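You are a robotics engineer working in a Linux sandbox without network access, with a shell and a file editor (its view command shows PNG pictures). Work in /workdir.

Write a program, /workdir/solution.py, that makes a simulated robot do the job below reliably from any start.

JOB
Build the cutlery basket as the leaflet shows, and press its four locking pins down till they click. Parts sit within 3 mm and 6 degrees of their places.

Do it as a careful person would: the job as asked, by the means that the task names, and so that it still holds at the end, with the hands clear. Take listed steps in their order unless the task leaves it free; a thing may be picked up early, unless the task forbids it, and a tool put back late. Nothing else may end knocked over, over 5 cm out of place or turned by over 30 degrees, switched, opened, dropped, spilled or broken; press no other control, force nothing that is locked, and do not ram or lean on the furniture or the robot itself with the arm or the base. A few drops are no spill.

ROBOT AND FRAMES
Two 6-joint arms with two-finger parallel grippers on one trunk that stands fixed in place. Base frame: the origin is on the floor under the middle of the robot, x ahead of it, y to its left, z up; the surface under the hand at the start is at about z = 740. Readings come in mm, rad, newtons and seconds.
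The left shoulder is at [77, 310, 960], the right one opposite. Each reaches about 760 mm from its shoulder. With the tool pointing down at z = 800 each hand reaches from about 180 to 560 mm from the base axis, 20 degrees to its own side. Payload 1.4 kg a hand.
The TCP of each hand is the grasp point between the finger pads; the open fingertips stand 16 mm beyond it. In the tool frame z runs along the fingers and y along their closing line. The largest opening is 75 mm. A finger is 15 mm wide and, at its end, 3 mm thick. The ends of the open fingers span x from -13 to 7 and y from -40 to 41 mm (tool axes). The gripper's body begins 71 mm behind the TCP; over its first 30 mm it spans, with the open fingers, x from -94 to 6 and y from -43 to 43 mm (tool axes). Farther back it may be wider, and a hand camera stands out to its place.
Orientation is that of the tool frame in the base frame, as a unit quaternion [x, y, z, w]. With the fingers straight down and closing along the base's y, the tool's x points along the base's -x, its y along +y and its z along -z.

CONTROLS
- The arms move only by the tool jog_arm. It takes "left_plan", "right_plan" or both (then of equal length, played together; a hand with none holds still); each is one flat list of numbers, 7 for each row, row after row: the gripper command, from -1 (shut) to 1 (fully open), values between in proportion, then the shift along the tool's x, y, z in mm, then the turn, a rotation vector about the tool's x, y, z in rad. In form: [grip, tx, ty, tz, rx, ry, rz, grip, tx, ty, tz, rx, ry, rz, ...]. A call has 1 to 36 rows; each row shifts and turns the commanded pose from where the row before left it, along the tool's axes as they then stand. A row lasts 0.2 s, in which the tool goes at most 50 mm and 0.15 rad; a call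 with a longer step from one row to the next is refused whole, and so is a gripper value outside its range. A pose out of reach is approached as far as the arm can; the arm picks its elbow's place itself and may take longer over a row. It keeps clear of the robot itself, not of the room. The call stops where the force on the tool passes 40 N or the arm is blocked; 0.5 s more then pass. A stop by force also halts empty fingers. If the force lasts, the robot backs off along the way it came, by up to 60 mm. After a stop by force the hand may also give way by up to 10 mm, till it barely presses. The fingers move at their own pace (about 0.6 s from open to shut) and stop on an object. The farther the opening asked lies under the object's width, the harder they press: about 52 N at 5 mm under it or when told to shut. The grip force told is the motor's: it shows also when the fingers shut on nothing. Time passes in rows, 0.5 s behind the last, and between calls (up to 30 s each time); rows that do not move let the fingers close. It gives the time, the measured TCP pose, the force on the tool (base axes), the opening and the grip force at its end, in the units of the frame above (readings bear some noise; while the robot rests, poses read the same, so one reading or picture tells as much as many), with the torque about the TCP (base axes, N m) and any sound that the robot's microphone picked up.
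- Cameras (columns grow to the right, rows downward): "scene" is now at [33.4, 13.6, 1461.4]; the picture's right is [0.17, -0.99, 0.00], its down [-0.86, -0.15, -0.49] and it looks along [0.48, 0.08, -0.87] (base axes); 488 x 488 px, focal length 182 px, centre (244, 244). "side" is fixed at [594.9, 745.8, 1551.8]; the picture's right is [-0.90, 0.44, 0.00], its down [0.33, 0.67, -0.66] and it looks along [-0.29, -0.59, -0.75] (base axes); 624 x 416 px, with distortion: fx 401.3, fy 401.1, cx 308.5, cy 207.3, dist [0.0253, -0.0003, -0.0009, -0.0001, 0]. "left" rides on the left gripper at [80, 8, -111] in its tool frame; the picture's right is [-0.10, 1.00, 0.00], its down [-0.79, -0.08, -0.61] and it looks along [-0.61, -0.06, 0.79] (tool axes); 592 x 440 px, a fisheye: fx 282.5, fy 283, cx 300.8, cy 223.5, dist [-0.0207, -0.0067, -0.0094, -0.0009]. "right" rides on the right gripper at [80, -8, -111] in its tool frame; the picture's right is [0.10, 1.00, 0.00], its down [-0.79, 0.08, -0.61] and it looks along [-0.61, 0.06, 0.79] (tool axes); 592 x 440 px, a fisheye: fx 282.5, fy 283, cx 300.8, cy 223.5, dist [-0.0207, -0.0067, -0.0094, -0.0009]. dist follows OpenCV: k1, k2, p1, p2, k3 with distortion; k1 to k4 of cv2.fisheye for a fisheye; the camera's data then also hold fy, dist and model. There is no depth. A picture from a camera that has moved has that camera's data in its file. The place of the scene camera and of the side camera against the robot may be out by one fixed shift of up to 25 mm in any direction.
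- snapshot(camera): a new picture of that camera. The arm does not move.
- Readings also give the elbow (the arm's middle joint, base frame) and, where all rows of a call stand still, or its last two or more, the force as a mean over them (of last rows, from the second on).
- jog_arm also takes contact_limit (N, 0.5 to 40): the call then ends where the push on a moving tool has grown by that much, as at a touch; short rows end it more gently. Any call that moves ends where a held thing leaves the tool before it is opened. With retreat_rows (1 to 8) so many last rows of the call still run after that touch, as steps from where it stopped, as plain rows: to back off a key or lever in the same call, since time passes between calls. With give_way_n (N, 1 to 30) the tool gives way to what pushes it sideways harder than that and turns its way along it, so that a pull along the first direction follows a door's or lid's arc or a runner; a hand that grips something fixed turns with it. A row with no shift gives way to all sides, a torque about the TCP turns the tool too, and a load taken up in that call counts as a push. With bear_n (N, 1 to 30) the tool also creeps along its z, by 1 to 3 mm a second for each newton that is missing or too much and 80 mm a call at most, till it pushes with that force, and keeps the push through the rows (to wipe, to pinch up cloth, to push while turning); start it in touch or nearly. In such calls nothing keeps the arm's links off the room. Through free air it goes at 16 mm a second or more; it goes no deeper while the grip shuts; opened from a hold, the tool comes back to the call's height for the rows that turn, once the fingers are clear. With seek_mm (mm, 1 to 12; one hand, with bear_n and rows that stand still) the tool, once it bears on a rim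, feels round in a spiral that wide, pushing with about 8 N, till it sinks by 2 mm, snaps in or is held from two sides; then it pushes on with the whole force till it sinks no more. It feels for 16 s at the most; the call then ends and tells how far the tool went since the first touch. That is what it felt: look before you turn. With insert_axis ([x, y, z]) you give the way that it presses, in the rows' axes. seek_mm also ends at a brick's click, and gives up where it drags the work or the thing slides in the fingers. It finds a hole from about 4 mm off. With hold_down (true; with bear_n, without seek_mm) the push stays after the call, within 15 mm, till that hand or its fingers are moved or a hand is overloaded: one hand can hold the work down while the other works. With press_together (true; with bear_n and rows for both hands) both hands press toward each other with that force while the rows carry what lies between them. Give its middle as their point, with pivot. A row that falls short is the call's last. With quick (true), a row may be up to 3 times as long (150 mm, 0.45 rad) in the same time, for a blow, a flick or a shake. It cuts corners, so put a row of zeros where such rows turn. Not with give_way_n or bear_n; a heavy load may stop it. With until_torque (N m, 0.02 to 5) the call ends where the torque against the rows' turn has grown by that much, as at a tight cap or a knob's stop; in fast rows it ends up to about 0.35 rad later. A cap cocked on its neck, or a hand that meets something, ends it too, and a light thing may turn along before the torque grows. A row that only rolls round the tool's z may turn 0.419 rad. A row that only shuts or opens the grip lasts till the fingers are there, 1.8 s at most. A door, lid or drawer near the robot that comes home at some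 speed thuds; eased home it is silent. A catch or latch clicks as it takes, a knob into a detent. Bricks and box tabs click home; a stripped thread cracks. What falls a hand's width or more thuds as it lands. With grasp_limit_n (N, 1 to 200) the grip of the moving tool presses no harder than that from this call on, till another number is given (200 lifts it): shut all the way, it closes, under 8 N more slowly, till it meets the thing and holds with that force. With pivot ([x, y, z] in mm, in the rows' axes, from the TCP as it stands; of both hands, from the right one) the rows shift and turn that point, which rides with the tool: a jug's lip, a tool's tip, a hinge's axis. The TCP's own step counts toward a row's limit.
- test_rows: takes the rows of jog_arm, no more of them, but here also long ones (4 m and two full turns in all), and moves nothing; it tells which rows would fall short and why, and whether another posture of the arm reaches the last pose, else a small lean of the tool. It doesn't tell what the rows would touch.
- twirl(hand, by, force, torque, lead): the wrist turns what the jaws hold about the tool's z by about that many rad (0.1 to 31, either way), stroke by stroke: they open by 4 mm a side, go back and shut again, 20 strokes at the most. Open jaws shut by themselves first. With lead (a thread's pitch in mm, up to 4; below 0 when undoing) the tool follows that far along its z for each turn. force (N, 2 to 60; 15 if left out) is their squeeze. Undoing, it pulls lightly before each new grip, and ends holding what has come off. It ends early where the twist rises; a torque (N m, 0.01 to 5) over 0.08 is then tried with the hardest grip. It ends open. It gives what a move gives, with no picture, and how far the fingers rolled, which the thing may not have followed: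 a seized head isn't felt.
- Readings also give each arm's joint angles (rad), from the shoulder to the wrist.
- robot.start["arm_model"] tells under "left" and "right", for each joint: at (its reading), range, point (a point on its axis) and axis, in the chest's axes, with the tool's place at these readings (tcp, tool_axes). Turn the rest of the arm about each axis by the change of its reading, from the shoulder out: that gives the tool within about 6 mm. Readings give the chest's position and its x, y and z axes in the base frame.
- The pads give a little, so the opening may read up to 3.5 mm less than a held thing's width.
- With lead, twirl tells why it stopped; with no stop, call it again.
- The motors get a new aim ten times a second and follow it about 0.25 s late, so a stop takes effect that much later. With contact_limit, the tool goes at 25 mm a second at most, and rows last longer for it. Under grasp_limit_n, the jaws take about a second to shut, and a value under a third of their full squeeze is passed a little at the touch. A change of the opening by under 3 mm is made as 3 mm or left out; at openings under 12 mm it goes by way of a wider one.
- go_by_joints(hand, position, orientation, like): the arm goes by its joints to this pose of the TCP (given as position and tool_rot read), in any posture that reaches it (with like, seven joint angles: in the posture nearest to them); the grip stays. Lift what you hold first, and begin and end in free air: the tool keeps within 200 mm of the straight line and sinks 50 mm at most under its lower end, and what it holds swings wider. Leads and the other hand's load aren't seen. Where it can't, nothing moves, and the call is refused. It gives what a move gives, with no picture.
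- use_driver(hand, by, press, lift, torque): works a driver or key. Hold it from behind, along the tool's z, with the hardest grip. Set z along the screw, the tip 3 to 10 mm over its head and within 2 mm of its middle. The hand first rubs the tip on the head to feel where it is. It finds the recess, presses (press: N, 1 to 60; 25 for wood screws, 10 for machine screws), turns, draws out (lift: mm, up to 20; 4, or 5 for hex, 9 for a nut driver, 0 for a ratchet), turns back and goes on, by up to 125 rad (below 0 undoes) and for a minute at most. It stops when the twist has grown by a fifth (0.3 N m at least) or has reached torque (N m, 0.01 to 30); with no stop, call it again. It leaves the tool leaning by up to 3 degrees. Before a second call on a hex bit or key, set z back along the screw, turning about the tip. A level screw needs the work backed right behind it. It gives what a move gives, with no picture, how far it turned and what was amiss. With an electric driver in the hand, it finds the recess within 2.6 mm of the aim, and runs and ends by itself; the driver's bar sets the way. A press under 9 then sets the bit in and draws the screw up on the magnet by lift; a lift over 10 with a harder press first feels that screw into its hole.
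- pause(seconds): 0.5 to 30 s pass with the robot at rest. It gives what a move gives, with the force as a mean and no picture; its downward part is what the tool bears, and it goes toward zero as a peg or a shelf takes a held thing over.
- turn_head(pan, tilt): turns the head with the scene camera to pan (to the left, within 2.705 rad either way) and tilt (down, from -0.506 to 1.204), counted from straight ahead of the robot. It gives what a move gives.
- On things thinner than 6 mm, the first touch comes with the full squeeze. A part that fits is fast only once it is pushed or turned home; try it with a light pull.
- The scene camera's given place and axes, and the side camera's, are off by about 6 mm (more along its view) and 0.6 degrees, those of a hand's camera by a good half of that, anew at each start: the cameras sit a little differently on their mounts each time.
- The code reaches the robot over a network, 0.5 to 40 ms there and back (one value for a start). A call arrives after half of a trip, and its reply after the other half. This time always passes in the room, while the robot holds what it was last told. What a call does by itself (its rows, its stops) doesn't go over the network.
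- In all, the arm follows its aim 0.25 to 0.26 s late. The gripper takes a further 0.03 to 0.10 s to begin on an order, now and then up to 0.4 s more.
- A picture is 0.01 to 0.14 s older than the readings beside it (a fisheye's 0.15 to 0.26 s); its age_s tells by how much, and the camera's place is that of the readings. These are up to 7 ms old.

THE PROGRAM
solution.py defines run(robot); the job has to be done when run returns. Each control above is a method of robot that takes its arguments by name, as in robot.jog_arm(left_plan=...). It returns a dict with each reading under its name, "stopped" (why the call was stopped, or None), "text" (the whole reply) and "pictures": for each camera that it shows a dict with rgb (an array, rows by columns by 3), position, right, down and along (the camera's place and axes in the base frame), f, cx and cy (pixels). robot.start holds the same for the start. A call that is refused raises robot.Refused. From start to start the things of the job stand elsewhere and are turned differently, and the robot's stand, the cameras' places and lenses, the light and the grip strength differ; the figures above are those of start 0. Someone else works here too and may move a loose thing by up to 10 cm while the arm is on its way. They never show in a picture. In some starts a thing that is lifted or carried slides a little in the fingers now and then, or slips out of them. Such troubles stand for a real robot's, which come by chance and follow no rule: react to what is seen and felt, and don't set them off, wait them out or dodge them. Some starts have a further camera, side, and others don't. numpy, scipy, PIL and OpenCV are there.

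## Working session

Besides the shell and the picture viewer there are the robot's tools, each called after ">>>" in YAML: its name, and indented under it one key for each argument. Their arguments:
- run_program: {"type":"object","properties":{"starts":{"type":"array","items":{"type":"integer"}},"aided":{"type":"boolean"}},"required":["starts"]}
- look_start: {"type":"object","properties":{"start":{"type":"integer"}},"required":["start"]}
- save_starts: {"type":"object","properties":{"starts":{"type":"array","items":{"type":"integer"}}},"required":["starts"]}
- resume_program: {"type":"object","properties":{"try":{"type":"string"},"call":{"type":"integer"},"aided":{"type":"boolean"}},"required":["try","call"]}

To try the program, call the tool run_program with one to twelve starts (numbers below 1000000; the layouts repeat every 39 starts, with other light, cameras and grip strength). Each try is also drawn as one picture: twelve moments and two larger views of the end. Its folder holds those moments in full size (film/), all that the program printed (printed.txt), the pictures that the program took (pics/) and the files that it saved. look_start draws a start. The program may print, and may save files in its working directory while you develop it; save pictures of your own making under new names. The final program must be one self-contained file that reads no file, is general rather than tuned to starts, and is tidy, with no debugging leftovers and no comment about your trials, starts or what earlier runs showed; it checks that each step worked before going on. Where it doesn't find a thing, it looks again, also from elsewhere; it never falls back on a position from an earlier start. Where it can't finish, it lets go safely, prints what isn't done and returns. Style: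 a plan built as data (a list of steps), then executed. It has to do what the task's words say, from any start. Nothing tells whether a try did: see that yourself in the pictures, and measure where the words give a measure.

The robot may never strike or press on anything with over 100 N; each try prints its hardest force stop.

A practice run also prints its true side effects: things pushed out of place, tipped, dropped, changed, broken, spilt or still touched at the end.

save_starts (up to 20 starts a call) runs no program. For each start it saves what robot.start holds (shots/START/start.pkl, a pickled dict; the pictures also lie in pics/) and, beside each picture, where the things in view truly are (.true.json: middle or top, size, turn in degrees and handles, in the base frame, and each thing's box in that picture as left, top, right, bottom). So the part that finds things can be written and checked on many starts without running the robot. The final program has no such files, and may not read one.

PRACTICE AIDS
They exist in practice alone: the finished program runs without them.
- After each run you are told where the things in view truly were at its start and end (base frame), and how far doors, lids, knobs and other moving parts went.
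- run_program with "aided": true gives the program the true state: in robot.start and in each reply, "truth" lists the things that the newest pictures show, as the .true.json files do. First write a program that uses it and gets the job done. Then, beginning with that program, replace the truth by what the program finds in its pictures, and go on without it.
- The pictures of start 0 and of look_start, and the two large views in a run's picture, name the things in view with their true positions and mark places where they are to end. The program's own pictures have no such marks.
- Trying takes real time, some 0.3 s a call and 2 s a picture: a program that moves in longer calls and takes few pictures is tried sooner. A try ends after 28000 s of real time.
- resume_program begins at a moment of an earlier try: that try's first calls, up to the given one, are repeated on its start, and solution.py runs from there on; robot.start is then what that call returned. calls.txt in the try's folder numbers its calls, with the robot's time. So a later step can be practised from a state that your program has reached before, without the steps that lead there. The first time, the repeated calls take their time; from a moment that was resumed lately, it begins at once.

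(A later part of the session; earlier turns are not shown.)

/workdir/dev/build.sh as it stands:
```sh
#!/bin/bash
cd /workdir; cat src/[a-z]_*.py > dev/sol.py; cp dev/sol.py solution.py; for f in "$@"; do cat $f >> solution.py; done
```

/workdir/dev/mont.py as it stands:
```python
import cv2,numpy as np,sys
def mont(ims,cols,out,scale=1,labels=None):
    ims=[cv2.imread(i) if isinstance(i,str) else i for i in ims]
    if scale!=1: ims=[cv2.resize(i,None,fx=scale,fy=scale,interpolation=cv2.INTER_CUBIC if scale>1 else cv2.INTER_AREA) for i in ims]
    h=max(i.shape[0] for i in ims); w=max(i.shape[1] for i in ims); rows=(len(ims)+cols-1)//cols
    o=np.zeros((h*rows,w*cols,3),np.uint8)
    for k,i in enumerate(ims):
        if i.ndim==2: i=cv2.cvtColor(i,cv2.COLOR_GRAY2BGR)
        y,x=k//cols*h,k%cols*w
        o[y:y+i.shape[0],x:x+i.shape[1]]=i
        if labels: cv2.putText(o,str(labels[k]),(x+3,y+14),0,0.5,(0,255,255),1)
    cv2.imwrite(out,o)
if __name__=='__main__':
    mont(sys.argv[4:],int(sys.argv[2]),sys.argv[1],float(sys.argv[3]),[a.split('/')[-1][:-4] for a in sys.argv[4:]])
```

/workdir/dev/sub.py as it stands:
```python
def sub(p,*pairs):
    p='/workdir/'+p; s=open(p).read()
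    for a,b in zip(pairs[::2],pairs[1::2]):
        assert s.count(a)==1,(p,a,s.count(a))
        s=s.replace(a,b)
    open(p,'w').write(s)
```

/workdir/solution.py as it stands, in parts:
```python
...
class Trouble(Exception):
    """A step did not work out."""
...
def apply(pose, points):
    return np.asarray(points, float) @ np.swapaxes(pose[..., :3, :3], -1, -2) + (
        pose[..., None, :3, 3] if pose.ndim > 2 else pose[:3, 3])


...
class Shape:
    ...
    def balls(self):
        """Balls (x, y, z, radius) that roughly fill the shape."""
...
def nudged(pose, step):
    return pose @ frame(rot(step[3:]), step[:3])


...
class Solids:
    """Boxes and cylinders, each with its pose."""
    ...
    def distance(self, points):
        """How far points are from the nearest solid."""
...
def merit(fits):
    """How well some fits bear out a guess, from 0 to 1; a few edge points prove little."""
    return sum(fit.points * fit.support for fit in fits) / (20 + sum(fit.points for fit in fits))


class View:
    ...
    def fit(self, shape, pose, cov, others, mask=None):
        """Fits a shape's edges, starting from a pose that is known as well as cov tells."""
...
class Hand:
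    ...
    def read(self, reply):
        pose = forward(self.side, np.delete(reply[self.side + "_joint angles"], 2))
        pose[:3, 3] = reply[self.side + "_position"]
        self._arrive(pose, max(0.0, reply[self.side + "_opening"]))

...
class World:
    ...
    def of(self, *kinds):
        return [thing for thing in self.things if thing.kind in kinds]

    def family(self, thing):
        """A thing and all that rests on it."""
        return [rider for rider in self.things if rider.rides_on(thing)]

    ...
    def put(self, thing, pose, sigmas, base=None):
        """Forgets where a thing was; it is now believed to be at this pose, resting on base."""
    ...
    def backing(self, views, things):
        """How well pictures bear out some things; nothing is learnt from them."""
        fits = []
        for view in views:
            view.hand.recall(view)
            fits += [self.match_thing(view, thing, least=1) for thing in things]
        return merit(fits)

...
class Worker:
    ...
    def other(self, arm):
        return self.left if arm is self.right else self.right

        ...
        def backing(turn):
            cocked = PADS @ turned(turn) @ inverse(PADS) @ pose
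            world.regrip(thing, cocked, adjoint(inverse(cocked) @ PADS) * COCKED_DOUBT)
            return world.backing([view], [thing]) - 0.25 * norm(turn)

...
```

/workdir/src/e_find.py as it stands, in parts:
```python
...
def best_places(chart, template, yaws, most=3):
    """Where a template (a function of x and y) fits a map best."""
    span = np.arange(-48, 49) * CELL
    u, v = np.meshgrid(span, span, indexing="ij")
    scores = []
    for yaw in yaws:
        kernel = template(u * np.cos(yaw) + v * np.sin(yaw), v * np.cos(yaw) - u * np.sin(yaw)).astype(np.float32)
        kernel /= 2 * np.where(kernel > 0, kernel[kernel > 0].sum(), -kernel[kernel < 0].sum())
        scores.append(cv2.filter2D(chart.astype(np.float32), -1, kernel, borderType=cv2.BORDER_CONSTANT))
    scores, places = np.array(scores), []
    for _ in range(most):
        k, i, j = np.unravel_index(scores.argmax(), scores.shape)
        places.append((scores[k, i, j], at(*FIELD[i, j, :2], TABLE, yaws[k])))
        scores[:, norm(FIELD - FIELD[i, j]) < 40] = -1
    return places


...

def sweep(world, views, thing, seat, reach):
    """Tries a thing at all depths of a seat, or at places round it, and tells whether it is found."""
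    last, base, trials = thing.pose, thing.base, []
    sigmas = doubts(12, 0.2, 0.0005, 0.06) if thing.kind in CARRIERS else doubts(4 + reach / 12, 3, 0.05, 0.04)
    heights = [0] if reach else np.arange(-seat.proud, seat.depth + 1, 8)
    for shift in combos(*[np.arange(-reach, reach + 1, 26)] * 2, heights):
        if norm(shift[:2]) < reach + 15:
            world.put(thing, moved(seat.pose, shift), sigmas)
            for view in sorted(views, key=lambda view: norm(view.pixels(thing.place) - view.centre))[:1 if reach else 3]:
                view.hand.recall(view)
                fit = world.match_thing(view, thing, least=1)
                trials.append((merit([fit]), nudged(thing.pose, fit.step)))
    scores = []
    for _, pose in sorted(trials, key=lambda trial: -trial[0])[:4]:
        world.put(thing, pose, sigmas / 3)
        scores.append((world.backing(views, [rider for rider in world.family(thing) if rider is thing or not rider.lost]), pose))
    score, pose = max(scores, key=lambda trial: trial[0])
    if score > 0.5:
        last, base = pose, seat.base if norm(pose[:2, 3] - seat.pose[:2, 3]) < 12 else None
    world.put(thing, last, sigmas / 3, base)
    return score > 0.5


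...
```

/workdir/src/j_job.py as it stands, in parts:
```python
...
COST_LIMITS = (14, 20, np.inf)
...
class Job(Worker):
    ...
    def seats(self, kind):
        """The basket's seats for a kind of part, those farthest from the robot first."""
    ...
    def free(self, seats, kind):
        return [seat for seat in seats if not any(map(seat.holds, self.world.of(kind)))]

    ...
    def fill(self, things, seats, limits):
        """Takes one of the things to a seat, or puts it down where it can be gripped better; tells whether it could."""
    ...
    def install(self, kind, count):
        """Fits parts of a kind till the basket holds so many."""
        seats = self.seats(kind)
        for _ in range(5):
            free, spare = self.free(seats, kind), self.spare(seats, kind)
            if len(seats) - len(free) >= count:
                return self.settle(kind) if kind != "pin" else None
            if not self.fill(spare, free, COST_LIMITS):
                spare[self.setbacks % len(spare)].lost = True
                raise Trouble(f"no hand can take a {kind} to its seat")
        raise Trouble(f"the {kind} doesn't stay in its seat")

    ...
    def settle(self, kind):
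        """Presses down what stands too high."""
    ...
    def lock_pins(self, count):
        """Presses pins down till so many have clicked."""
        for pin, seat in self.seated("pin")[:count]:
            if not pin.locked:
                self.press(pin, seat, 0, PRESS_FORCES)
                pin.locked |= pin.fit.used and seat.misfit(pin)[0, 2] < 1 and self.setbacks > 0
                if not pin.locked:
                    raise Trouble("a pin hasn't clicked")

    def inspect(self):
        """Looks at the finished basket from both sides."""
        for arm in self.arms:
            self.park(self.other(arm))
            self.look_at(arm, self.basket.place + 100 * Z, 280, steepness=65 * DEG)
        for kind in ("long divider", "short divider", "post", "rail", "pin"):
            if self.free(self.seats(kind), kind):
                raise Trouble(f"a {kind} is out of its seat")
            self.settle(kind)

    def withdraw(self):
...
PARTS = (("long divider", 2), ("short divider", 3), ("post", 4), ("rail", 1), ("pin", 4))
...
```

```bash
cd /workdir/dev; python3 - <<'E'
from sub import sub
sub('src/e_find.py',
'''def sweep(world, views, thing, seat, reach):''',
'''def is_twin(world, thing, pose):
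    """Whether another thing of the kind is known to fill much of that room."""
    others = Solids([(other.shape, other.pose) for other in world.of(thing.kind) if other is not thing and not other.missing])
    return (others.distance(apply(pose, thing.shape.balls()[:, :3])) < 4).mean() > 0.3


def sweep(world, views, thing, seat, reach):''',
'''                trials.append((merit([fit]), nudged(thing.pose, fit.step)))
''',
'''                pose = nudged(thing.pose, fit.step)
                trials.append((merit([fit]) * (not is_twin(world, thing, pose)), pose))
''',
'''    scores = []
    for _, pose in sorted(trials, key=lambda trial: -trial[0])[:4]:
        world.put(thing, pose, sigmas / 3)
        scores.append((world.backing(views, [rider for rider in world.family(thing) if rider is thing or not rider.lost]), pose))
''',
'''    scores = []
    for hint, pose in sorted(trials, key=lambda trial: -trial[0])[:4]:
        world.put(thing, pose, sigmas / 3)
        scores.append((hint and world.backing(views, [rider for rider in world.family(thing) if rider is thing or not rider.lost]), pose))
''')
sub('src/j_job.py',
'''            if not self.fill(spare, free, COST_LIMITS):
''','''            if not spare:
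                self.world.of(kind)[self.setbacks % len(seats)].lost = True
                raise Trouble(f"a {kind} is missing")
            if not self.fill(spare, free, COST_LIMITS):
''',
"and self.setbacks > 0\n","and self.setbacks > 2\n",
'''        for kind in ("long divider", "short divider", "post", "rail", "pin"):
            if self.free(self.seats(kind), kind):
                raise Trouble(f"a {kind} is out of its seat")
            self.settle(kind)
''','''        for kind, count in PARTS[:-1]:
            if self.free(self.seats(kind), kind):
                raise Trouble(f"a {kind} is out of its seat")
            self.settle(kind)
        self.install(*PARTS[-1])
        self.lock_pins(4)
''')
E
./build.sh dev/log.py 2>&1; cd /workdir; dev/build.sh dev/log.py; python3 -c "import ast;ast.parse(open('solution.py').read())"; cd runs; for s in 41 42 46 47 49 50 55 56 57; do ls 021_start$s/v*.jpg | tail -3 | head -2; done > /tmp/l.txt; cd ../dev; python3 mont.py /tmp/m.png 6 0.55 $(sed 's#^#/workdir/runs/#' /tmp/l.txt); grep -h "DROP\|TRUTH" ../runs/021_start*/log.txt | cut -c1-330
```

```text
[98|42] DROP long divider 1 0.4 [452.5 104.1 872.1]
[120|54] TRUTH [{'name': 'long divider', 'centre': [462.0, 208.0, 782.0], 'size': [266.0, 4.0, 76.0], 'yaw': -3.0, 'tilt': 0, 'foot_top_z': [744.0, 820.0]}, {'name': 'long divider', 'centre': [450.0, 163.0, 782.0], 'size': [266.0, 4.0, 76.0], 'yaw': -3.0, 'tilt': 0, 'foot_top_z': [744.0, 820.0]}]
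    log('TRUTH',[t for t in _S.get('truth') or [] if t['name']==thing.kind]); raise SystemError('end')
[189|99] DROP short divider 3 0.77 [436.4  79.1 848.7]
[213|111] TRUTH [{'name': 'short divider', 'centre': [337.0, 447.0, 782.0], 'size': [196.0, 4.0, 76.0], 'yaw': -1.0, 'tilt': 0, 'foot_top_z': [744.0, 820.0]}, {'name': 'short divider', 'centre': [337.0, 402.0, 782.0], 'size': [196.0, 4.0, 76.0], 'yaw': -1.0, 'tilt': 0, 'foot_top_z': [744.0, 820.0]}, {'name': 'short divider', 'ce
    log('TRUTH',[t for t in _S.get('truth') or [] if t['name']==thing.kind]); raise SystemError('end')
[174|78] DROP long divider 2 0.9 [382.6 -48.3 846.5]
[198|90] TRUTH [{'name': 'long divider', 'centre': [440.0, -66.0, 783.0], 'size': [266.0, 4.0, 76.0], 'yaw': -90.0, 'tilt': 0, 'foot_top_z': [745.0, 821.0]}, {'name': 'long divider', 'centre': [393.0, 5.0, 819.0], 'size': [266.0, 4.0, 76.0], 'yaw': -63.0, 'tilt': 95, 'foot_top_z': [808.0, 829.0]}]
    log('TRUTH',[t for t in _S.get('truth') or [] if t['name']==thing.kind]); raise SystemError('end')
[128|56] TRUTH [{'name': 'long divider', 'centre': [444.0, 230.0, 782.0], 'size': [266.0, 4.0, 76.0], 'yaw': -4.0, 'tilt': 0, 'foot_top_z': [744.0, 820.0]}, {'name': 'long divider', 'centre': [440.0, 185.0, 782.0], 'size': [266.0, 4.0, 76.0], 'yaw': -4.0, 'tilt': 0, 'foot_top_z': [744.0, 820.0]}]
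    log('TRUTH',[t for t in _S.get('truth') or [] if t['name']==thing.kind]); raise SystemError('end')
[340|169] DROP short divider 5 0.62 [483.2 109.3 841.4]
[362|181] TRUTH [{'name': 'short divider', 'centre': [515.0, 202.0, 742.0], 'size': [196.0, 4.0, 76.0], 'yaw': -6.0, 'tilt': 90, 'foot_top_z': [740.0, 744.0]}, {'name': 'short divider', 'centre': [395.0, 23.0, 783.0], 'size': [196.0, 4.0, 76.0], 'yaw': 0.0, 'tilt': 0, 'foot_top_z': [745.0, 821.0]}, {'name': 'short divider', 'cen
    log('TRUTH',[t for t in _S.get('truth') or [] if t['name']==thing.kind]); raise SystemError('end')
[78|27] DROP long divider 1 0.82 [386.1  61.  844.8]
[101|39] TRUTH [{'name': 'long divider', 'centre': [381.0, 366.0, 782.0], 'size': [266.0, 4.0, 76.0], 'yaw': -6.0, 'tilt': 0, 'foot_top_z': [744.0, 820.0]}, {'name': 'long divider', 'centre': [409.0, 129.0, 848.0], 'size': [266.0, 4.0, 76.0], 'yaw': -73.0, 'tilt': 0, 'foot_top_z': [810.0, 886.0]}]
    log('TRUTH',[t for t in _S.get('truth') or [] if t['name']==thing.kind]); raise SystemError('end')
[162|71] DROP long divider 2 0.68 [407.1  -4.3 847.1]
[187|83] TRUTH [{'name': 'long divider', 'centre': [426.0, -62.0, 783.0], 'size': [266.0, 4.0, 76.0], 'yaw': -90.0, 'tilt': 0, 'foot_top_z': [745.0, 821.0]}, {'name': 'long divider', 'centre': [450.0, 24.0, 820.0], 'size': [266.0, 4.0, 76.0], 'yaw': -37.0, 'tilt': 85, 'foot_top_z': [798.0, 842.0]}]
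    log('TRUTH',[t for t in _S.get('truth') or [] if t['name']==thing.kind]); raise SystemError('end')
[348|163] DROP short divider 4 0.26 [539.7 268.8 844. ]
[370|175] TRUTH [{'name': 'short divider', 'centre': [541.0, 447.0, 782.0], 'size': [196.0, 4.0, 76.0], 'yaw': 1.0, 'tilt': 4, 'foot_top_z': [744.0, 820.0]}, {'name': 'short divider', 'centre': [540.0, 422.0, 789.0], 'size': [196.0, 4.0, 76.0], 'yaw': 1.0, 'tilt': 38, 'foot_top_z': [758.0, 820.0]}, {'name': 'short divider', 'cen
    log('TRUTH',[t for t in _S.get('truth') or [] if t['name']==thing.kind]); raise SystemError('end')
[134|69] TRUTH [{'name': 'long divider', 'centre': [379.0, 95.0, 783.0], 'size': [266.0, 4.0, 76.0], 'yaw': -5.0, 'tilt': 0, 'foot_top_z': [745.0, 821.0]}, {'name': 'long divider', 'centre': [322.0, 215.0, 782.0], 'size': [266.0, 4.0, 76.0], 'yaw': -5.0, 'tilt': 4, 'foot_top_z': [744.0, 820.0]}]
    log('TRUTH',[t for t in _S.get('truth') or [] if t['name']==thing.kind]); raise SystemError('end')
[108|42] DROP long divider 1 0.39 [536.  105.1 873.2]
[128|54] TRUTH [{'name': 'long divider', 'centre': [564.0, 145.0, 786.0], 'size': [266.0, 4.0, 76.0], 'yaw': 1.0, 'tilt': 2, 'foot_top_z': [744.0, 828.0]}, {'name': 'long divider', 'centre': [510.0, 120.0, 782.0], 'size': [266.0, 4.0, 76.0], 'yaw': 1.0, 'tilt': 0, 'foot_top_z': [744.0, 820.0]}]
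    log('TRUTH',[t for t in _S.get('truth') or [] if t['name']==thing.kind]); raise SystemError('end')
[336|166] DROP short divider 3 0.74 [ 485.6 -136.9  951.2]
[354|178] TRUTH [{'name': 'short divider', 'centre': [371.0, 259.0, 782.0], 'size': [196.0, 4.0, 76.0], 'yaw': 1.0, 'tilt': 0, 'foot_top_z': [744.0, 820.0]}, {'name': 'short divider', 'centre': [372.0, 214.0, 782.0], 'size': [196.0, 4.0, 76.0], 'yaw': 1.0, 'tilt': 0, 'foot_top_z': [744.0, 820.0]}, {'name': 'short divider', 'cent
    log('TRUTH',[t for t in _S.get('truth') or [] if t['name']==thing.kind]); raise SystemError('end')
[107|42] DROP long divider 1 0.29 [532.7 121.8 875.3]
[132|54] TRUTH [{'name': 'long divider', 'centre': [525.0, 154.0, 782.0], 'size': [266.0, 4.0, 76.0], 'yaw': 3.0, 'tilt': 0, 'foot_top_z': [744.0, 820.0]}, {'name': 'long divider', 'centre': [496.0, 120.0, 782.0], 'size': [266.0, 4.0, 76.0], 'yaw': 3.0, 'tilt': 0, 'foot_top_z': [744.0, 820.0]}]
    log('TRUTH',[t for t in _S.get('truth') or [] if t['name']==thing.kind]); raise SystemError('end')
```

View /tmp/m.png

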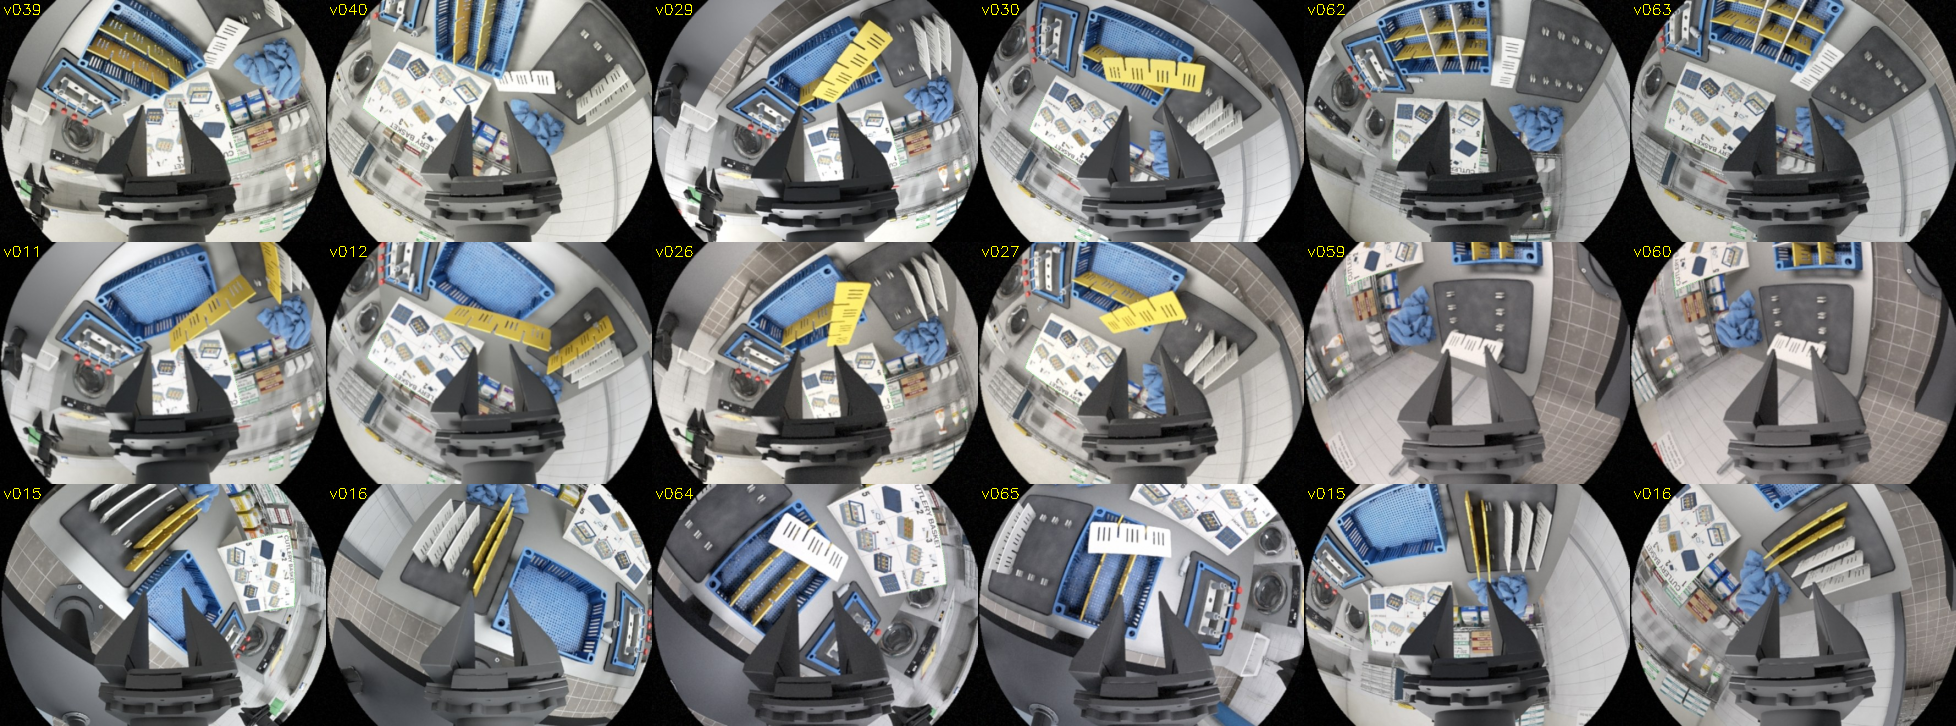

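>>> run_program:
  starts: [9,76,43,44,53,54,58,59,60,61,62,73]
  aided: true

```text
start 9: the program ran to its end; ended at 1357 s after 716 calls; force stops 0; side effects: basket pin on the floor; picture: runs/022_start9/film.png
truly, at the start (base frame, mm): cutlery basket middle [601.0, -28.0, 775.0], turned -96.0 degrees; long divider middle [520.0, 241.0, 782.0], turned -3.0 degrees; long divider middle [518.0, 196.0, 782.0], turned -3.0 degrees; short divider middle [527.0, 376.0, 782.0], turned -3.0 degrees; short divider middle [525.0, 331.0, 782.0], turned -3.0 degrees; short divider middle [523.0, 286.0, 782.0], turned -3.0 degrees; top rail middle [535.0, -340.0, 751.0], turned 0.0 degrees; corner post middle [409.0, -365.0, 772.0], turned 141.0 degrees; corner post middle [456.0, -261.0, 765.0], turned 171.0 degrees; corner post middle [418.0, -244.0, 769.0], turned 173.0 degrees; corner post middle [736.0, -224.0, 766.0], turned 34.0 degrees; locking pin middle [460.0, -369.0, 797.0], turned -90.0 degrees; locking pin middle [510.0, -369.0, 797.0], turned -90.0 degrees; locking pin middle [560.0, -369.0, 797.0], turned -90.0 degrees; locking pin middle [611.0, -367.0, 797.0], turned -90.0 degrees; divider tray middle [523.0, 286.0, 752.0], turned -93.0 degrees
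truly, at the end (base frame, mm): cutlery basket middle [463.0, -63.0, 775.0], turned -105.0 degrees; long divider middle [495.0, -71.0, 783.0], turned -105.0 degrees; long divider middle [431.0, -55.0, 783.0], turned -105.0 degrees; short divider middle [446.0, -128.0, 783.0], turned -15.0 degrees; short divider middle [463.0, -63.0, 783.0], turned -15.0 degrees; short divider middle [480.0, 2.0, 783.0], turned -15.0 degrees; top rail middle [478.0, -58.0, 846.0], turned 71.0 degrees; corner post middle [401.0, 84.0, 835.0], turned -127.0 degrees; corner post middle [522.0, -207.0, 833.0], turned 3.0 degrees; corner post middle [697.0, 28.0, 751.0], turned -161.0 degrees; corner post middle [348.0, -155.0, 835.0], turned -82.0 degrees; locking pin middle [458.0, -395.0, 797.0], turned -89.0 degrees; locking pin middle [243.0, -486.0, 8.0], turned -127.0 degrees; locking pin middle [555.0, -392.0, 797.0], turned -72.0 degrees; locking pin middle [608.0, -390.0, 797.0], turned -89.0 degrees; rail tray middle [531.0, -363.0, 762.0], turned -88.0 degrees
Setback: the right arm was stopped in row 7 (right hand): the arm was blocked; the commanded pose is now the measured one
Setback: the basket isn't where it was
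Setback: the right arm was stopped in row 7 (right hand): the arm was blocked; the commanded pose is now the measured one
Setback: the rail tray isn't where it was
Setback: the right arm can't reach the seat of the pin
Setback: the basket isn't where it was
Setback: the basket is lost
Not done: fit pin 1 of 4; fit pin 2 of 4; fit pin 3 of 4; fit pin 4 of 4; press pin 1 of 4 till it clicks; press pin 2 of 4 till it clicks; press pin 3 of 4 till it clicks; press pin 4 of 4 till it clicks; check the basket; take the hands away
1357.3 254 2342

start 76: the program ran to its end; ended at 1493 s after 768 calls; force stops 0; side effects: none; picture: runs/022_start76/film.png
truly, at the start (base frame, mm): cutlery basket middle [498.0, -62.0, 775.0], turned -82.0 degrees; long divider middle [484.0, 214.0, 782.0], turned -6.0 degrees; long divider middle [480.0, 169.0, 782.0], turned -6.0 degrees; short divider middle [498.0, 348.0, 782.0], turned -6.0 degrees; short divider middle [493.0, 303.0, 782.0], turned -6.0 degrees; short divider middle [489.0, 259.0, 782.0], turned -6.0 degrees; top rail middle [485.0, -390.0, 751.0], turned 0.0 degrees; corner post middle [410.0, -363.0, 784.0], turned -90.0 degrees; corner post middle [393.0, -330.0, 759.0], turned 87.0 degrees; corner post middle [660.0, -248.0, 775.0], turned -148.0 degrees; corner post middle [556.0, -233.0, 751.0], turned -61.0 degrees; locking pin middle [410.0, -419.0, 797.0], turned -90.0 degrees; locking pin middle [460.0, -419.0, 797.0], turned -90.0 degrees; locking pin middle [510.0, -419.0, 797.0], turned -90.0 degrees; locking pin middle [561.0, -417.0, 797.0], turned -90.0 degrees; rail tray middle [485.0, -390.0, 762.0], turned -90.0 degrees
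truly, at the end (base frame, mm): cutlery basket middle [410.0, -28.0, 775.0], turned -91.0 degrees; long divider middle [443.0, -28.0, 783.0], turned -91.0 degrees; long divider middle [377.0, -28.0, 783.0], turned -91.0 degrees; short divider middle [409.0, -95.0, 783.0], turned 0.0 degrees; short divider middle [410.0, -28.0, 783.0], turned -1.0 degrees; short divider middle [411.0, 39.0, 783.0], turned -1.0 degrees; top rail middle [410.0, -28.0, 862.0], turned 90.0 degrees; corner post middle [320.0, 98.0, 832.0], turned -93.0 degrees; corner post middle [502.0, 97.0, 832.0], turned -128.0 degrees; corner post middle [500.0, -155.0, 832.0], turned 163.0 degrees; corner post middle [318.0, -153.0, 832.0], turned 53.0 degrees; locking pin middle [500.0, -155.0, 835.0], turned -46.0 degrees; locking pin middle [320.0, 99.0, 835.0], turned -15.0 degrees; locking pin middle [502.0, 97.0, 835.0], turned -31.0 degrees; locking pin middle [318.0, -153.0, 835.0], turned -46.0 degrees; rail tray middle [485.0, -390.0, 762.0], turned -90.0 degrees
Setback: a post isn't found
Setback: a post isn't found
The basket is built and its four pins are locked.
1492.9 284 2492

start 43: the program ran to its end; ended at 1558 s after 808 calls; force stops 0; side effects: none; picture: runs/022_start43/film.png
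truly, at the start (base frame, mm): cutlery basket middle [386.0, 82.0, 775.0], turned -175.0 degrees; long divider middle [436.0, 324.0, 782.0], turned -2.0 degrees; long divider middle [434.0, 279.0, 782.0], turned -2.0 degrees; short divider middle [440.0, 459.0, 782.0], turned -2.0 degrees; short divider middle [439.0, 414.0, 782.0], turned -2.0 degrees; short divider middle [437.0, 369.0, 782.0], turned -2.0 degrees; top rail middle [441.0, -246.0, 751.0], turned 5.0 degrees; corner post middle [364.0, -226.0, 784.0], turned -85.0 degrees; corner post middle [366.0, -88.0, 751.0], turned -39.0 degrees; corner post middle [586.0, -58.0, 751.0], turned 172.0 degrees; corner post middle [555.0, -64.0, 751.0], turned 0.0 degrees; locking pin middle [369.0, -281.0, 797.0], turned -85.0 degrees; locking pin middle [419.0, -277.0, 797.0], turned -85.0 degrees; locking pin middle [468.0, -273.0, 797.0], turned -85.0 degrees; locking pin middle [519.0, -267.0, 797.0], turned -85.0 degrees; divider tray middle [437.0, 369.0, 752.0], turned -92.0 degrees
truly, at the end (base frame, mm): cutlery basket middle [362.0, 54.0, 775.0], turned 91.0 degrees; long divider middle [329.0, 54.0, 783.0], turned -90.0 degrees; long divider middle [395.0, 55.0, 783.0], turned -90.0 degrees; short divider middle [362.0, 121.0, 783.0], turned 1.0 degrees; short divider middle [362.0, 54.0, 783.0], turned 1.0 degrees; short divider middle [363.0, -13.0, 783.0], turned 1.0 degrees; top rail middle [361.0, 54.0, 862.0], turned 91.0 degrees; corner post middle [452.0, 181.0, 832.0], turned -66.0 degrees; corner post middle [454.0, -71.0, 832.0], turned -169.0 degrees; corner post middle [269.0, 179.0, 832.0], turned 36.0 degrees; corner post middle [272.0, -73.0, 832.0], turned -22.0 degrees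; locking pin middle [272.0, -73.0, 835.0], turned -45.0 degrees; locking pin middle [454.0, -71.0, 835.0], turned -75.0 degrees; locking pin middle [270.0, 179.0, 835.0], turned -13.0 degrees; locking pin middle [452.0, 181.0, 835.0], turned -59.0 degrees; divider tray middle [437.0, 369.0, 752.0], turned -92.0 degrees
Setback: the left arm was stopped in row 8 (left hand): the held thing left the tool; the commanded pose is now the measured one
The basket is built and its four pins are locked.
1557.8 288 2617

start 44: the program ran to its end; ended at 1367 s after 716 calls; force stops 0; side effects: none; picture: runs/022_start44/film.png
truly, at the start (base frame, mm): cutlery basket middle [358.0, 14.0, 775.0], turned -171.0 degrees; long divider middle [351.0, 277.0, 782.0], turned 8.0 degrees; long divider middle [358.0, 233.0, 782.0], turned 8.0 degrees; short divider middle [332.0, 411.0, 782.0], turned 8.0 degrees; short divider middle [339.0, 367.0, 782.0], turned 8.0 degrees; short divider middle [345.0, 322.0, 782.0], turned 8.0 degrees; top rail middle [335.0, -290.0, 751.0], turned 0.0 degrees; corner post middle [260.0, -263.0, 784.0], turned -90.0 degrees; corner post middle [361.0, -124.0, 751.0], turned -47.0 degrees; corner post middle [307.0, -367.0, 764.0], turned 45.0 degrees; corner post middle [491.0, -145.0, 775.0], turned 111.0 degrees; locking pin middle [261.0, -319.0, 797.0], turned -90.0 degrees; locking pin middle [310.0, -319.0, 797.0], turned -90.0 degrees; locking pin middle [360.0, -319.0, 797.0], turned -90.0 degrees; locking pin middle [411.0, -317.0, 797.0], turned -90.0 degrees; rail tray middle [335.0, -290.0, 762.0], turned -90.0 degrees
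truly, at the end (base frame, mm): cutlery basket middle [358.0, 14.0, 775.0], turned -171.0 degrees; long divider middle [363.0, -18.0, 783.0], turned 9.0 degrees; long divider middle [353.0, 47.0, 783.0], turned 9.0 degrees; short divider middle [292.0, 5.0, 783.0], turned -81.0 degrees; short divider middle [358.0, 15.0, 783.0], turned -81.0 degrees; short divider middle [424.0, 25.0, 783.0], turned -81.0 degrees; top rail middle [358.0, 14.0, 862.0], turned 9.0 degrees; corner post middle [497.0, -55.0, 832.0], turned -137.0 degrees; corner post middle [248.0, -95.0, 832.0], turned 48.0 degrees; corner post middle [219.0, 84.0, 832.0], turned 135.0 degrees; corner post middle [468.0, 124.0, 832.0], turned -178.0 degrees; locking pin middle [173.0, -289.0, 752.0], turned -165.0 degrees; locking pin middle [248.0, -95.0, 844.0], turned -21.0 degrees; locking pin middle [469.0, 124.0, 875.0], turned -64.0 degrees; locking pin middle [497.0, -56.0, 850.0], turned -66.0 degrees; divider tray middle [345.0, 322.0, 752.0], turned -82.0 degrees
Setback: the right arm was stopped in row 8 (right hand): the held thing left the tool; the commanded pose is now the measured one
Setback: the right arm can't reach its goal
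Setback: the right arm can't reach the seat of the pin
Setback: the right arm can't reach the seat of the pin
Setback: the pin isn't where it was
Setback: a pin isn't found
Setback: the fingers don't get round the pin
Setback: the fingers have missed the pin
Not done: fit pin 4 of 4; press pin 1 of 4 till it clicks; press pin 2 of 4 till it clicks; press pin 3 of 4 till it clicks; press pin 4 of 4 till it clicks; check the basket; take the hands away
1366.7 262 2333

start 53: the program ran to its end; ended at 1219 s after 671 calls; force stops 0; side effects: none; picture: runs/022_start53/film.png
truly, at the start (base frame, mm): cutlery basket middle [387.0, -67.0, 775.0], turned 3.0 degrees; long divider middle [371.0, 204.0, 782.0], turned 2.0 degrees; long divider middle [372.0, 159.0, 782.0], turned 2.0 degrees; short divider middle [365.0, 339.0, 782.0], turned 2.0 degrees; short divider middle [367.0, 294.0, 782.0], turned 2.0 degrees; short divider middle [369.0, 249.0, 782.0], turned 2.0 degrees; top rail middle [378.0, -395.0, 751.0], turned 6.0 degrees; corner post middle [301.0, -377.0, 784.0], turned -84.0 degrees; corner post middle [365.0, -243.0, 751.0], turned 115.0 degrees; corner post middle [400.0, -365.0, 784.0], turned -84.0 degrees; corner post middle [570.0, -277.0, 763.0], turned -78.0 degrees; locking pin middle [308.0, -432.0, 797.0], turned -84.0 degrees; locking pin middle [357.0, -426.0, 797.0], turned -84.0 degrees; locking pin middle [406.0, -421.0, 797.0], turned -84.0 degrees; locking pin middle [457.0, -413.0, 797.0], turned -84.0 degrees; rail tray middle [378.0, -395.0, 762.0], turned -84.0 degrees
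truly, at the end (base frame, mm): cutlery basket middle [387.0, -67.0, 775.0], turned 3.0 degrees; long divider middle [384.0, -34.0, 783.0], turned 3.0 degrees; long divider middle [388.0, -100.0, 783.0], turned 3.0 degrees; short divider middle [320.0, -70.0, 783.0], turned -86.0 degrees; short divider middle [387.0, -66.0, 783.0], turned -86.0 degrees; short divider middle [453.0, -63.0, 783.0], turned -86.0 degrees; top rail middle [387.0, -67.0, 862.0], turned 3.0 degrees; corner post middle [256.0, 16.0, 832.0], turned -64.0 degrees; corner post middle [507.0, 31.0, 832.0], turned 152.0 degrees; corner post middle [518.0, -150.0, 832.0], turned -64.0 degrees; corner post middle [266.0, -165.0, 832.0], turned -141.0 degrees; locking pin middle [255.0, 16.0, 835.0], turned 18.0 degrees; locking pin middle [266.0, -165.0, 835.0], turned -12.0 degrees; locking pin middle [518.0, -150.0, 835.0], turned -42.0 degrees; locking pin middle [507.0, 31.0, 835.0], turned -42.0 degrees; rail tray middle [378.0, -395.0, 762.0], turned -84.0 degrees
Setback: the right arm fell short of its aim
The basket is built and its four pins are locked.
1218.7 232 2211

start 54: the program ran to its end; ended at 1272 s after 709 calls; force stops 0; side effects: none; picture: runs/022_start54/film.png
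truly, at the start (base frame, mm): cutlery basket middle [493.0, 15.0, 775.0], turned -1.0 degrees; long divider middle [489.0, 337.0, 782.0], turned -9.0 degrees; long divider middle [483.0, 292.0, 782.0], turned -9.0 degrees; short divider middle [510.0, 470.0, 782.0], turned -9.0 degrees; short divider middle [503.0, 426.0, 782.0], turned -9.0 degrees; short divider middle [496.0, 381.0, 782.0], turned -9.0 degrees; top rail middle [486.0, -279.0, 751.0], turned 0.0 degrees; corner post middle [411.0, -253.0, 784.0], turned -90.0 degrees; corner post middle [461.0, -252.0, 784.0], turned -90.0 degrees; corner post middle [511.0, -252.0, 784.0], turned -90.0 degrees; corner post middle [687.0, -162.0, 766.0], turned -176.0 degrees; locking pin middle [412.0, -308.0, 797.0], turned -90.0 degrees; locking pin middle [461.0, -308.0, 797.0], turned -90.0 degrees; locking pin middle [511.0, -308.0, 797.0], turned -90.0 degrees; locking pin middle [562.0, -306.0, 797.0], turned -90.0 degrees; rail tray middle [486.0, -279.0, 762.0], turned -90.0 degrees
truly, at the end (base frame, mm): cutlery basket middle [407.0, 18.0, 775.0], turned -90.0 degrees; long divider middle [374.0, 19.0, 783.0], turned -91.0 degrees; long divider middle [440.0, 18.0, 783.0], turned -91.0 degrees; short divider middle [406.0, -49.0, 783.0], turned 0.0 degrees; short divider middle [407.0, 19.0, 783.0], turned 0.0 degrees; short divider middle [408.0, 86.0, 783.0], turned -1.0 degrees; top rail middle [407.0, 18.0, 862.0], turned 89.0 degrees; corner post middle [317.0, 145.0, 832.0], turned -91.0 degrees; corner post middle [497.0, -108.0, 832.0], turned -108.0 degrees; corner post middle [499.0, 143.0, 832.0], turned -23.0 degrees; corner post middle [315.0, -107.0, 832.0], turned 112.0 degrees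; locking pin middle [315.0, -107.0, 835.0], turned -45.0 degrees; locking pin middle [497.0, -108.0, 835.0], turned -75.0 degrees; locking pin middle [317.0, 145.0, 835.0], turned -15.0 degrees; locking pin middle [499.0, 144.0, 835.0], turned -60.0 degrees; divider tray middle [496.0, 381.0, 752.0], turned -99.0 degrees
The basket is built and its four pins are locked.
1272.0 260 2331

start 58: the program ran to its end; ended at 1280 s after 760 calls; force stops 0; side effects: none; picture: runs/022_start58/film.png
truly, at the start (base frame, mm): cutlery basket middle [387.0, 89.0, 775.0], turned -174.0 degrees; long divider middle [328.0, 358.0, 782.0], turned 1.0 degrees; long divider middle [329.0, 313.0, 782.0], turned 1.0 degrees; short divider middle [326.0, 493.0, 782.0], turned 1.0 degrees; short divider middle [327.0, 448.0, 782.0], turned 1.0 degrees; short divider middle [328.0, 403.0, 782.0], turned 1.0 degrees; top rail middle [318.0, -266.0, 751.0], turned 2.0 degrees; corner post middle [241.0, -243.0, 784.0], turned -88.0 degrees; corner post middle [498.0, -167.0, 775.0], turned -169.0 degrees; corner post middle [512.0, -228.0, 775.0], turned 28.0 degrees; corner post middle [450.0, -78.0, 775.0], turned -134.0 degrees; locking pin middle [244.0, -295.0, 797.0], turned -87.0 degrees; locking pin middle [295.0, -296.0, 797.0], turned -88.0 degrees; locking pin middle [344.0, -294.0, 797.0], turned -88.0 degrees; locking pin middle [394.0, -290.0, 797.0], turned -87.0 degrees; rail tray middle [318.0, -266.0, 762.0], turned -88.0 degrees
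truly, at the end (base frame, mm): cutlery basket middle [387.0, 89.0, 775.0], turned -174.0 degrees; long divider middle [391.0, 56.0, 783.0], turned 6.0 degrees; long divider middle [384.0, 122.0, 783.0], turned 6.0 degrees; short divider middle [454.0, 95.0, 783.0], turned -84.0 degrees; short divider middle [321.0, 82.0, 783.0], turned -84.0 degrees; short divider middle [387.0, 89.0, 783.0], turned -84.0 degrees; top rail middle [388.0, 88.0, 862.0], turned 6.0 degrees; corner post middle [253.0, 167.0, 832.0], turned -152.0 degrees; corner post middle [504.0, 191.0, 832.0], turned -88.0 degrees; corner post middle [271.0, -14.0, 832.0], turned 119.0 degrees; corner post middle [522.0, 10.0, 832.0], turned -8.0 degrees; locking pin middle [504.0, 192.0, 835.0], turned 6.0 degrees; locking pin middle [253.0, 167.0, 835.0], turned -69.0 degrees; locking pin middle [271.0, -14.0, 835.0], turned -39.0 degrees; locking pin middle [522.0, 10.0, 835.0], turned -54.0 degrees; divider tray middle [328.0, 403.0, 752.0], turned -89.0 degrees
Setback: the long divider isn't where it was
Setback: the short divider isn't where it was
The basket is built and its four pins are locked.
1280.5 286 2215

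start 59: the program ran to its end; ended at 1322 s after 888 calls; force stops 0; side effects: none; picture: runs/022_start59/film.png
truly, at the start (base frame, mm): cutlery basket middle [404.0, -81.0, 775.0], turned -95.0 degrees; long divider middle [356.0, 222.0, 782.0], turned 4.0 degrees; long divider middle [359.0, 177.0, 782.0], turned 4.0 degrees; short divider middle [347.0, 357.0, 782.0], turned 4.0 degrees; short divider middle [350.0, 312.0, 782.0], turned 4.0 degrees; short divider middle [353.0, 267.0, 782.0], turned 4.0 degrees; top rail middle [323.0, -386.0, 751.0], turned -2.0 degrees; corner post middle [248.0, -357.0, 784.0], turned -92.0 degrees; corner post middle [298.0, -359.0, 784.0], turned -92.0 degrees; corner post middle [536.0, -388.0, 751.0], turned 89.0 degrees; corner post middle [509.0, -291.0, 775.0], turned -167.0 degrees; locking pin middle [248.0, -413.0, 797.0], turned -92.0 degrees; locking pin middle [297.0, -414.0, 797.0], turned -92.0 degrees; locking pin middle [347.0, -415.0, 797.0], turned -92.0 degrees; locking pin middle [398.0, -415.0, 797.0], turned -92.0 degrees; rail tray middle [322.0, -386.0, 762.0], turned -92.0 degrees
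truly, at the end (base frame, mm): 
Setback: the right arm can't reach the seat of the post
Setback: the post doesn't go right down
Setback: the post doesn't go right down
Setback: the post doesn't go right down
Setback: the post doesn't go right down
Setback: the post doesn't go right down
Setback: the post doesn't go right down
Setback: the post doesn't go right down
Not done: fit post 4 of 4; fit rail 1 of 1; fit pin 1 of 4; fit pin 2 of 4; fit pin 3 of 4; fit pin 4 of 4; press pin 1 of 4 till it clicks; press pin 2 of 4 till it clicks; press pin 3 of 4 till it clicks; press pin 4 of 4 till it clicks; check the basket; take the hands away
1322.2 185 2182

start 60: the program ran to its end; ended at 1160 s after 655 calls; force stops 0; side effects: none; picture: runs/022_start60/film.png
truly, at the start (base frame, mm): cutlery basket middle [467.0, -112.0, 775.0], turned 169.0 degrees; long divider middle [452.0, 174.0, 782.0], turned 3.0 degrees; long divider middle [455.0, 129.0, 782.0], turned 3.0 degrees; short divider middle [445.0, 309.0, 782.0], turned 3.0 degrees; short divider middle [448.0, 264.0, 782.0], turned 3.0 degrees; short divider middle [450.0, 219.0, 782.0], turned 3.0 degrees; top rail middle [433.0, -447.0, 751.0], turned 1.0 degrees; corner post middle [358.0, -421.0, 784.0], turned -89.0 degrees; corner post middle [473.0, -298.0, 775.0], turned -176.0 degrees; corner post middle [458.0, -420.0, 784.0], turned -89.0 degrees; corner post middle [525.0, -297.0, 775.0], turned 19.0 degrees; locking pin middle [359.0, -477.0, 797.0], turned -89.0 degrees; locking pin middle [408.0, -476.0, 797.0], turned -89.0 degrees; locking pin middle [458.0, -476.0, 797.0], turned -89.0 degrees; locking pin middle [507.0, -474.0, 797.0], turned -89.0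 degrees; divider tray middle [450.0, 219.0, 752.0], turned -87.0 degrees
truly, at the end (base frame, mm): cutlery basket middle [392.0, -51.0, 775.0], turned -180.0 degrees; long divider middle [392.0, -18.0, 783.0], turned 0.0 degrees; long divider middle [392.0, -84.0, 783.0], turned 0.0 degrees; short divider middle [459.0, -51.0, 783.0], turned -90.0 degrees; short divider middle [392.0, -51.0, 783.0], turned -90.0 degrees; short divider middle [325.0, -51.0, 783.0], turned -90.0 degrees; top rail middle [393.0, -52.0, 862.0], turned 0.0 degrees; corner post middle [266.0, 39.0, 832.0], turned -89.0 degrees; corner post middle [518.0, -142.0, 832.0], turned 157.0 degrees; corner post middle [518.0, 40.0, 832.0], turned -43.0 degrees; corner post middle [266.0, -143.0, 832.0], turned 78.0 degrees; locking pin middle [518.0, -142.0, 835.0], turned -44.0 degrees; locking pin middle [266.0, 40.0, 835.0], turned 15.0 degrees; locking pin middle [518.0, 40.0, 835.0], turned -30.0 degrees; locking pin middle [266.0, -143.0, 835.0], turned -30.0 degrees; rail tray middle [433.0, -447.0, 762.0], turned -89.0 degrees
Setback: the fingers don't get round the post
The basket is built and its four pins are locked.
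1160.1 228 2013

start 61: the program ran to its end; ended at 1135 s after 617 calls; force stops 0; side effects: none; picture: runs/022_start61/film.png
truly, at the start (base frame, mm): cutlery basket middle [438.0, -66.0, 775.0], turned 16.0 degrees; long divider middle [425.0, 239.0, 782.0], turned 1.0 degrees; long divider middle [426.0, 194.0, 782.0], turned 1.0 degrees; short divider middle [422.0, 374.0, 782.0], turned 1.0 degrees; short divider middle [423.0, 329.0, 782.0], turned 1.0 degrees; short divider middle [424.0, 284.0, 782.0], turned 1.0 degrees; top rail middle [435.0, -390.0, 751.0], turned 0.0 degrees; corner post middle [360.0, -363.0, 784.0], turned -90.0 degrees; corner post middle [410.0, -363.0, 784.0], turned -90.0 degrees; corner post middle [437.0, -219.0, 751.0], turned 0.0 degrees; corner post middle [516.0, -219.0, 751.0], turned 12.0 degrees; locking pin middle [360.0, -419.0, 797.0], turned -90.0 degrees; locking pin middle [410.0, -419.0, 797.0], turned -90.0 degrees; locking pin middle [460.0, -419.0, 797.0], turned -90.0 degrees; locking pin middle [511.0, -417.0, 797.0], turned -90.0 degrees; divider tray middle [424.0, 284.0, 752.0], turned -89.0 degrees
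truly, at the end (base frame, mm): cutlery basket middle [346.0, -9.0, 775.0], turned 90.0 degrees; long divider middle [379.0, -9.0, 783.0], turned -90.0 degrees; long divider middle [313.0, -9.0, 783.0], turned -90.0 degrees; short divider middle [345.0, 58.0, 783.0], turned 1.0 degrees; short divider middle [346.0, -76.0, 783.0], turned 0.0 degrees; short divider middle [346.0, -9.0, 783.0], turned 0.0 degrees; top rail middle [346.0, -10.0, 862.0], turned 91.0 degrees; corner post middle [256.0, -136.0, 832.0], turned -89.0 degrees; corner post middle [436.0, 117.0, 832.0], turned -22.0 degrees; corner post middle [438.0, -135.0, 832.0], turned 53.0 degrees; corner post middle [254.0, 116.0, 832.0], turned -66.0 degrees; locking pin middle [256.0, -136.0, 835.0], turned -15.0 degrees; locking pin middle [438.0, -135.0, 836.0], turned -44.0 degrees; locking pin middle [254.0, 116.0, 835.0], turned 1.0 degrees; locking pin middle [436.0, 117.0, 835.0], turned -30.0 degrees; rail tray middle [435.0, -390.0, 762.0], turned -90.0 degrees
The basket is built and its four pins are locked.
1135.3 210 1975

start 62: the program ran to its end; ended at 1230 s after 679 calls; force stops 0; side effects: none; picture: runs/022_start62/film.png
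truly, at the start (base frame, mm): cutlery basket middle [510.0, -54.0, 775.0], turned -76.0 degrees; long divider middle [562.0, 222.0, 782.0], turned 1.0 degrees; long divider middle [563.0, 177.0, 782.0], turned 1.0 degrees; short divider middle [560.0, 357.0, 782.0], turned 1.0 degrees; short divider middle [560.0, 312.0, 782.0], turned 1.0 degrees; short divider middle [561.0, 267.0, 782.0], turned 1.0 degrees; top rail middle [540.0, -401.0, 751.0], turned 3.0 degrees; corner post middle [464.0, -378.0, 784.0], turned -87.0 degrees; corner post middle [514.0, -376.0, 784.0], turned -87.0 degrees; corner post middle [664.0, -247.0, 775.0], turned 70.0 degrees; corner post middle [668.0, -373.0, 769.0], turned -86.0 degrees; locking pin middle [467.0, -434.0, 797.0], turned -87.0 degrees; locking pin middle [517.0, -431.0, 797.0], turned -87.0 degrees; locking pin middle [566.0, -429.0, 797.0], turned -87.0 degrees; locking pin middle [618.0, -424.0, 797.0], turned -87.0 degrees; divider tray middle [561.0, 267.0, 752.0], turned -89.0 degrees
truly, at the end (base frame, mm): cutlery basket middle [470.0, -22.0, 775.0], turned -90.0 degrees; long divider middle [503.0, -22.0, 783.0], turned -90.0 degrees; long divider middle [437.0, -22.0, 783.0], turned -90.0 degrees; short divider middle [470.0, 45.0, 783.0], turned 0.0 degrees; short divider middle [470.0, -89.0, 783.0], turned 0.0 degrees; short divider middle [470.0, -22.0, 783.0], turned 0.0 degrees; top rail middle [470.0, -22.0, 862.0], turned 90.0 degrees; corner post middle [380.0, -149.0, 832.0], turned -88.0 degrees; corner post middle [562.0, -148.0, 832.0], turned -61.0 degrees; corner post middle [561.0, 104.0, 832.0], turned 113.0 degrees; corner post middle [379.0, 103.0, 832.0], turned -9.0 degrees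; locking pin middle [562.0, -148.0, 835.0], turned -45.0 degrees; locking pin middle [379.0, 103.0, 835.0], turned -15.0 degrees; locking pin middle [379.0, -149.0, 835.0], turned -44.0 degrees; locking pin middle [561.0, 104.0, 835.0], turned -45.0 degrees; rail tray middle [540.0, -401.0, 762.0], turned -87.0 degrees
The basket is built and its four pins are locked.
1229.7 245 2190

start 73: the program ran to its end; ended at 1431 s after 767 calls; force stops 0; side effects: none; picture: runs/022_start73/film.png
truly, at the start (base frame, mm): cutlery basket middle [491.0, -58.0, 775.0], turned -93.0 degrees; long divider middle [478.0, 211.0, 782.0], turned -5.0 degrees; long divider middle [474.0, 166.0, 782.0], turned -5.0 degrees; short divider middle [490.0, 346.0, 782.0], turned -5.0 degrees; short divider middle [486.0, 301.0, 782.0], turned -5.0 degrees; short divider middle [482.0, 256.0, 782.0], turned -5.0 degrees; top rail middle [493.0, -379.0, 751.0], turned 1.0 degrees; corner post middle [418.0, -354.0, 784.0], turned -89.0 degrees; corner post middle [364.0, -263.0, 755.0], turned 92.0 degrees; corner post middle [517.0, -351.0, 784.0], turned -89.0 degrees; corner post middle [696.0, -301.0, 759.0], turned -80.0 degrees; locking pin middle [420.0, -409.0, 797.0], turned -89.0 degrees; locking pin middle [469.0, -408.0, 797.0], turned -89.0 degrees; locking pin middle [519.0, -407.0, 797.0], turned -89.0 degrees; locking pin middle [570.0, -404.0, 797.0], turned -89.0 degrees; divider tray middle [482.0, 256.0, 752.0], turned -95.0 degrees
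truly, at the end (base frame, mm): cutlery basket middle [396.0, -41.0, 775.0], turned -89.0 degrees; long divider middle [428.0, -41.0, 783.0], turned -89.0 degrees; long divider middle [362.0, -42.0, 783.0], turned -89.0 degrees; short divider middle [394.0, 26.0, 783.0], turned 1.0 degrees; short divider middle [395.0, -41.0, 783.0], turned 1.0 degrees; short divider middle [396.0, -108.0, 783.0], turned 1.0 degrees; top rail middle [395.0, -41.0, 862.0], turned 91.0 degrees; corner post middle [488.0, -166.0, 832.0], turned -155.0 degrees; corner post middle [306.0, -168.0, 832.0], turned -157.0 degrees; corner post middle [485.0, 86.0, 832.0], turned -27.0 degrees; corner post middle [303.0, 84.0, 832.0], turned -10.0 degrees; locking pin middle [488.0, -166.0, 835.0], turned -58.0 degrees; locking pin middle [303.0, 84.0, 836.0], turned -26.0 degrees; locking pin middle [306.0, -168.0, 835.0], turned -24.0 degrees; locking pin middle [485.0, 86.0, 835.0], turned -20.0 degrees; rail tray middle [494.0, -382.0, 762.0], turned -88.0 degrees
Setback: a post isn't found
The basket is built and its four pins are locked.
1430.9 282 2555
```

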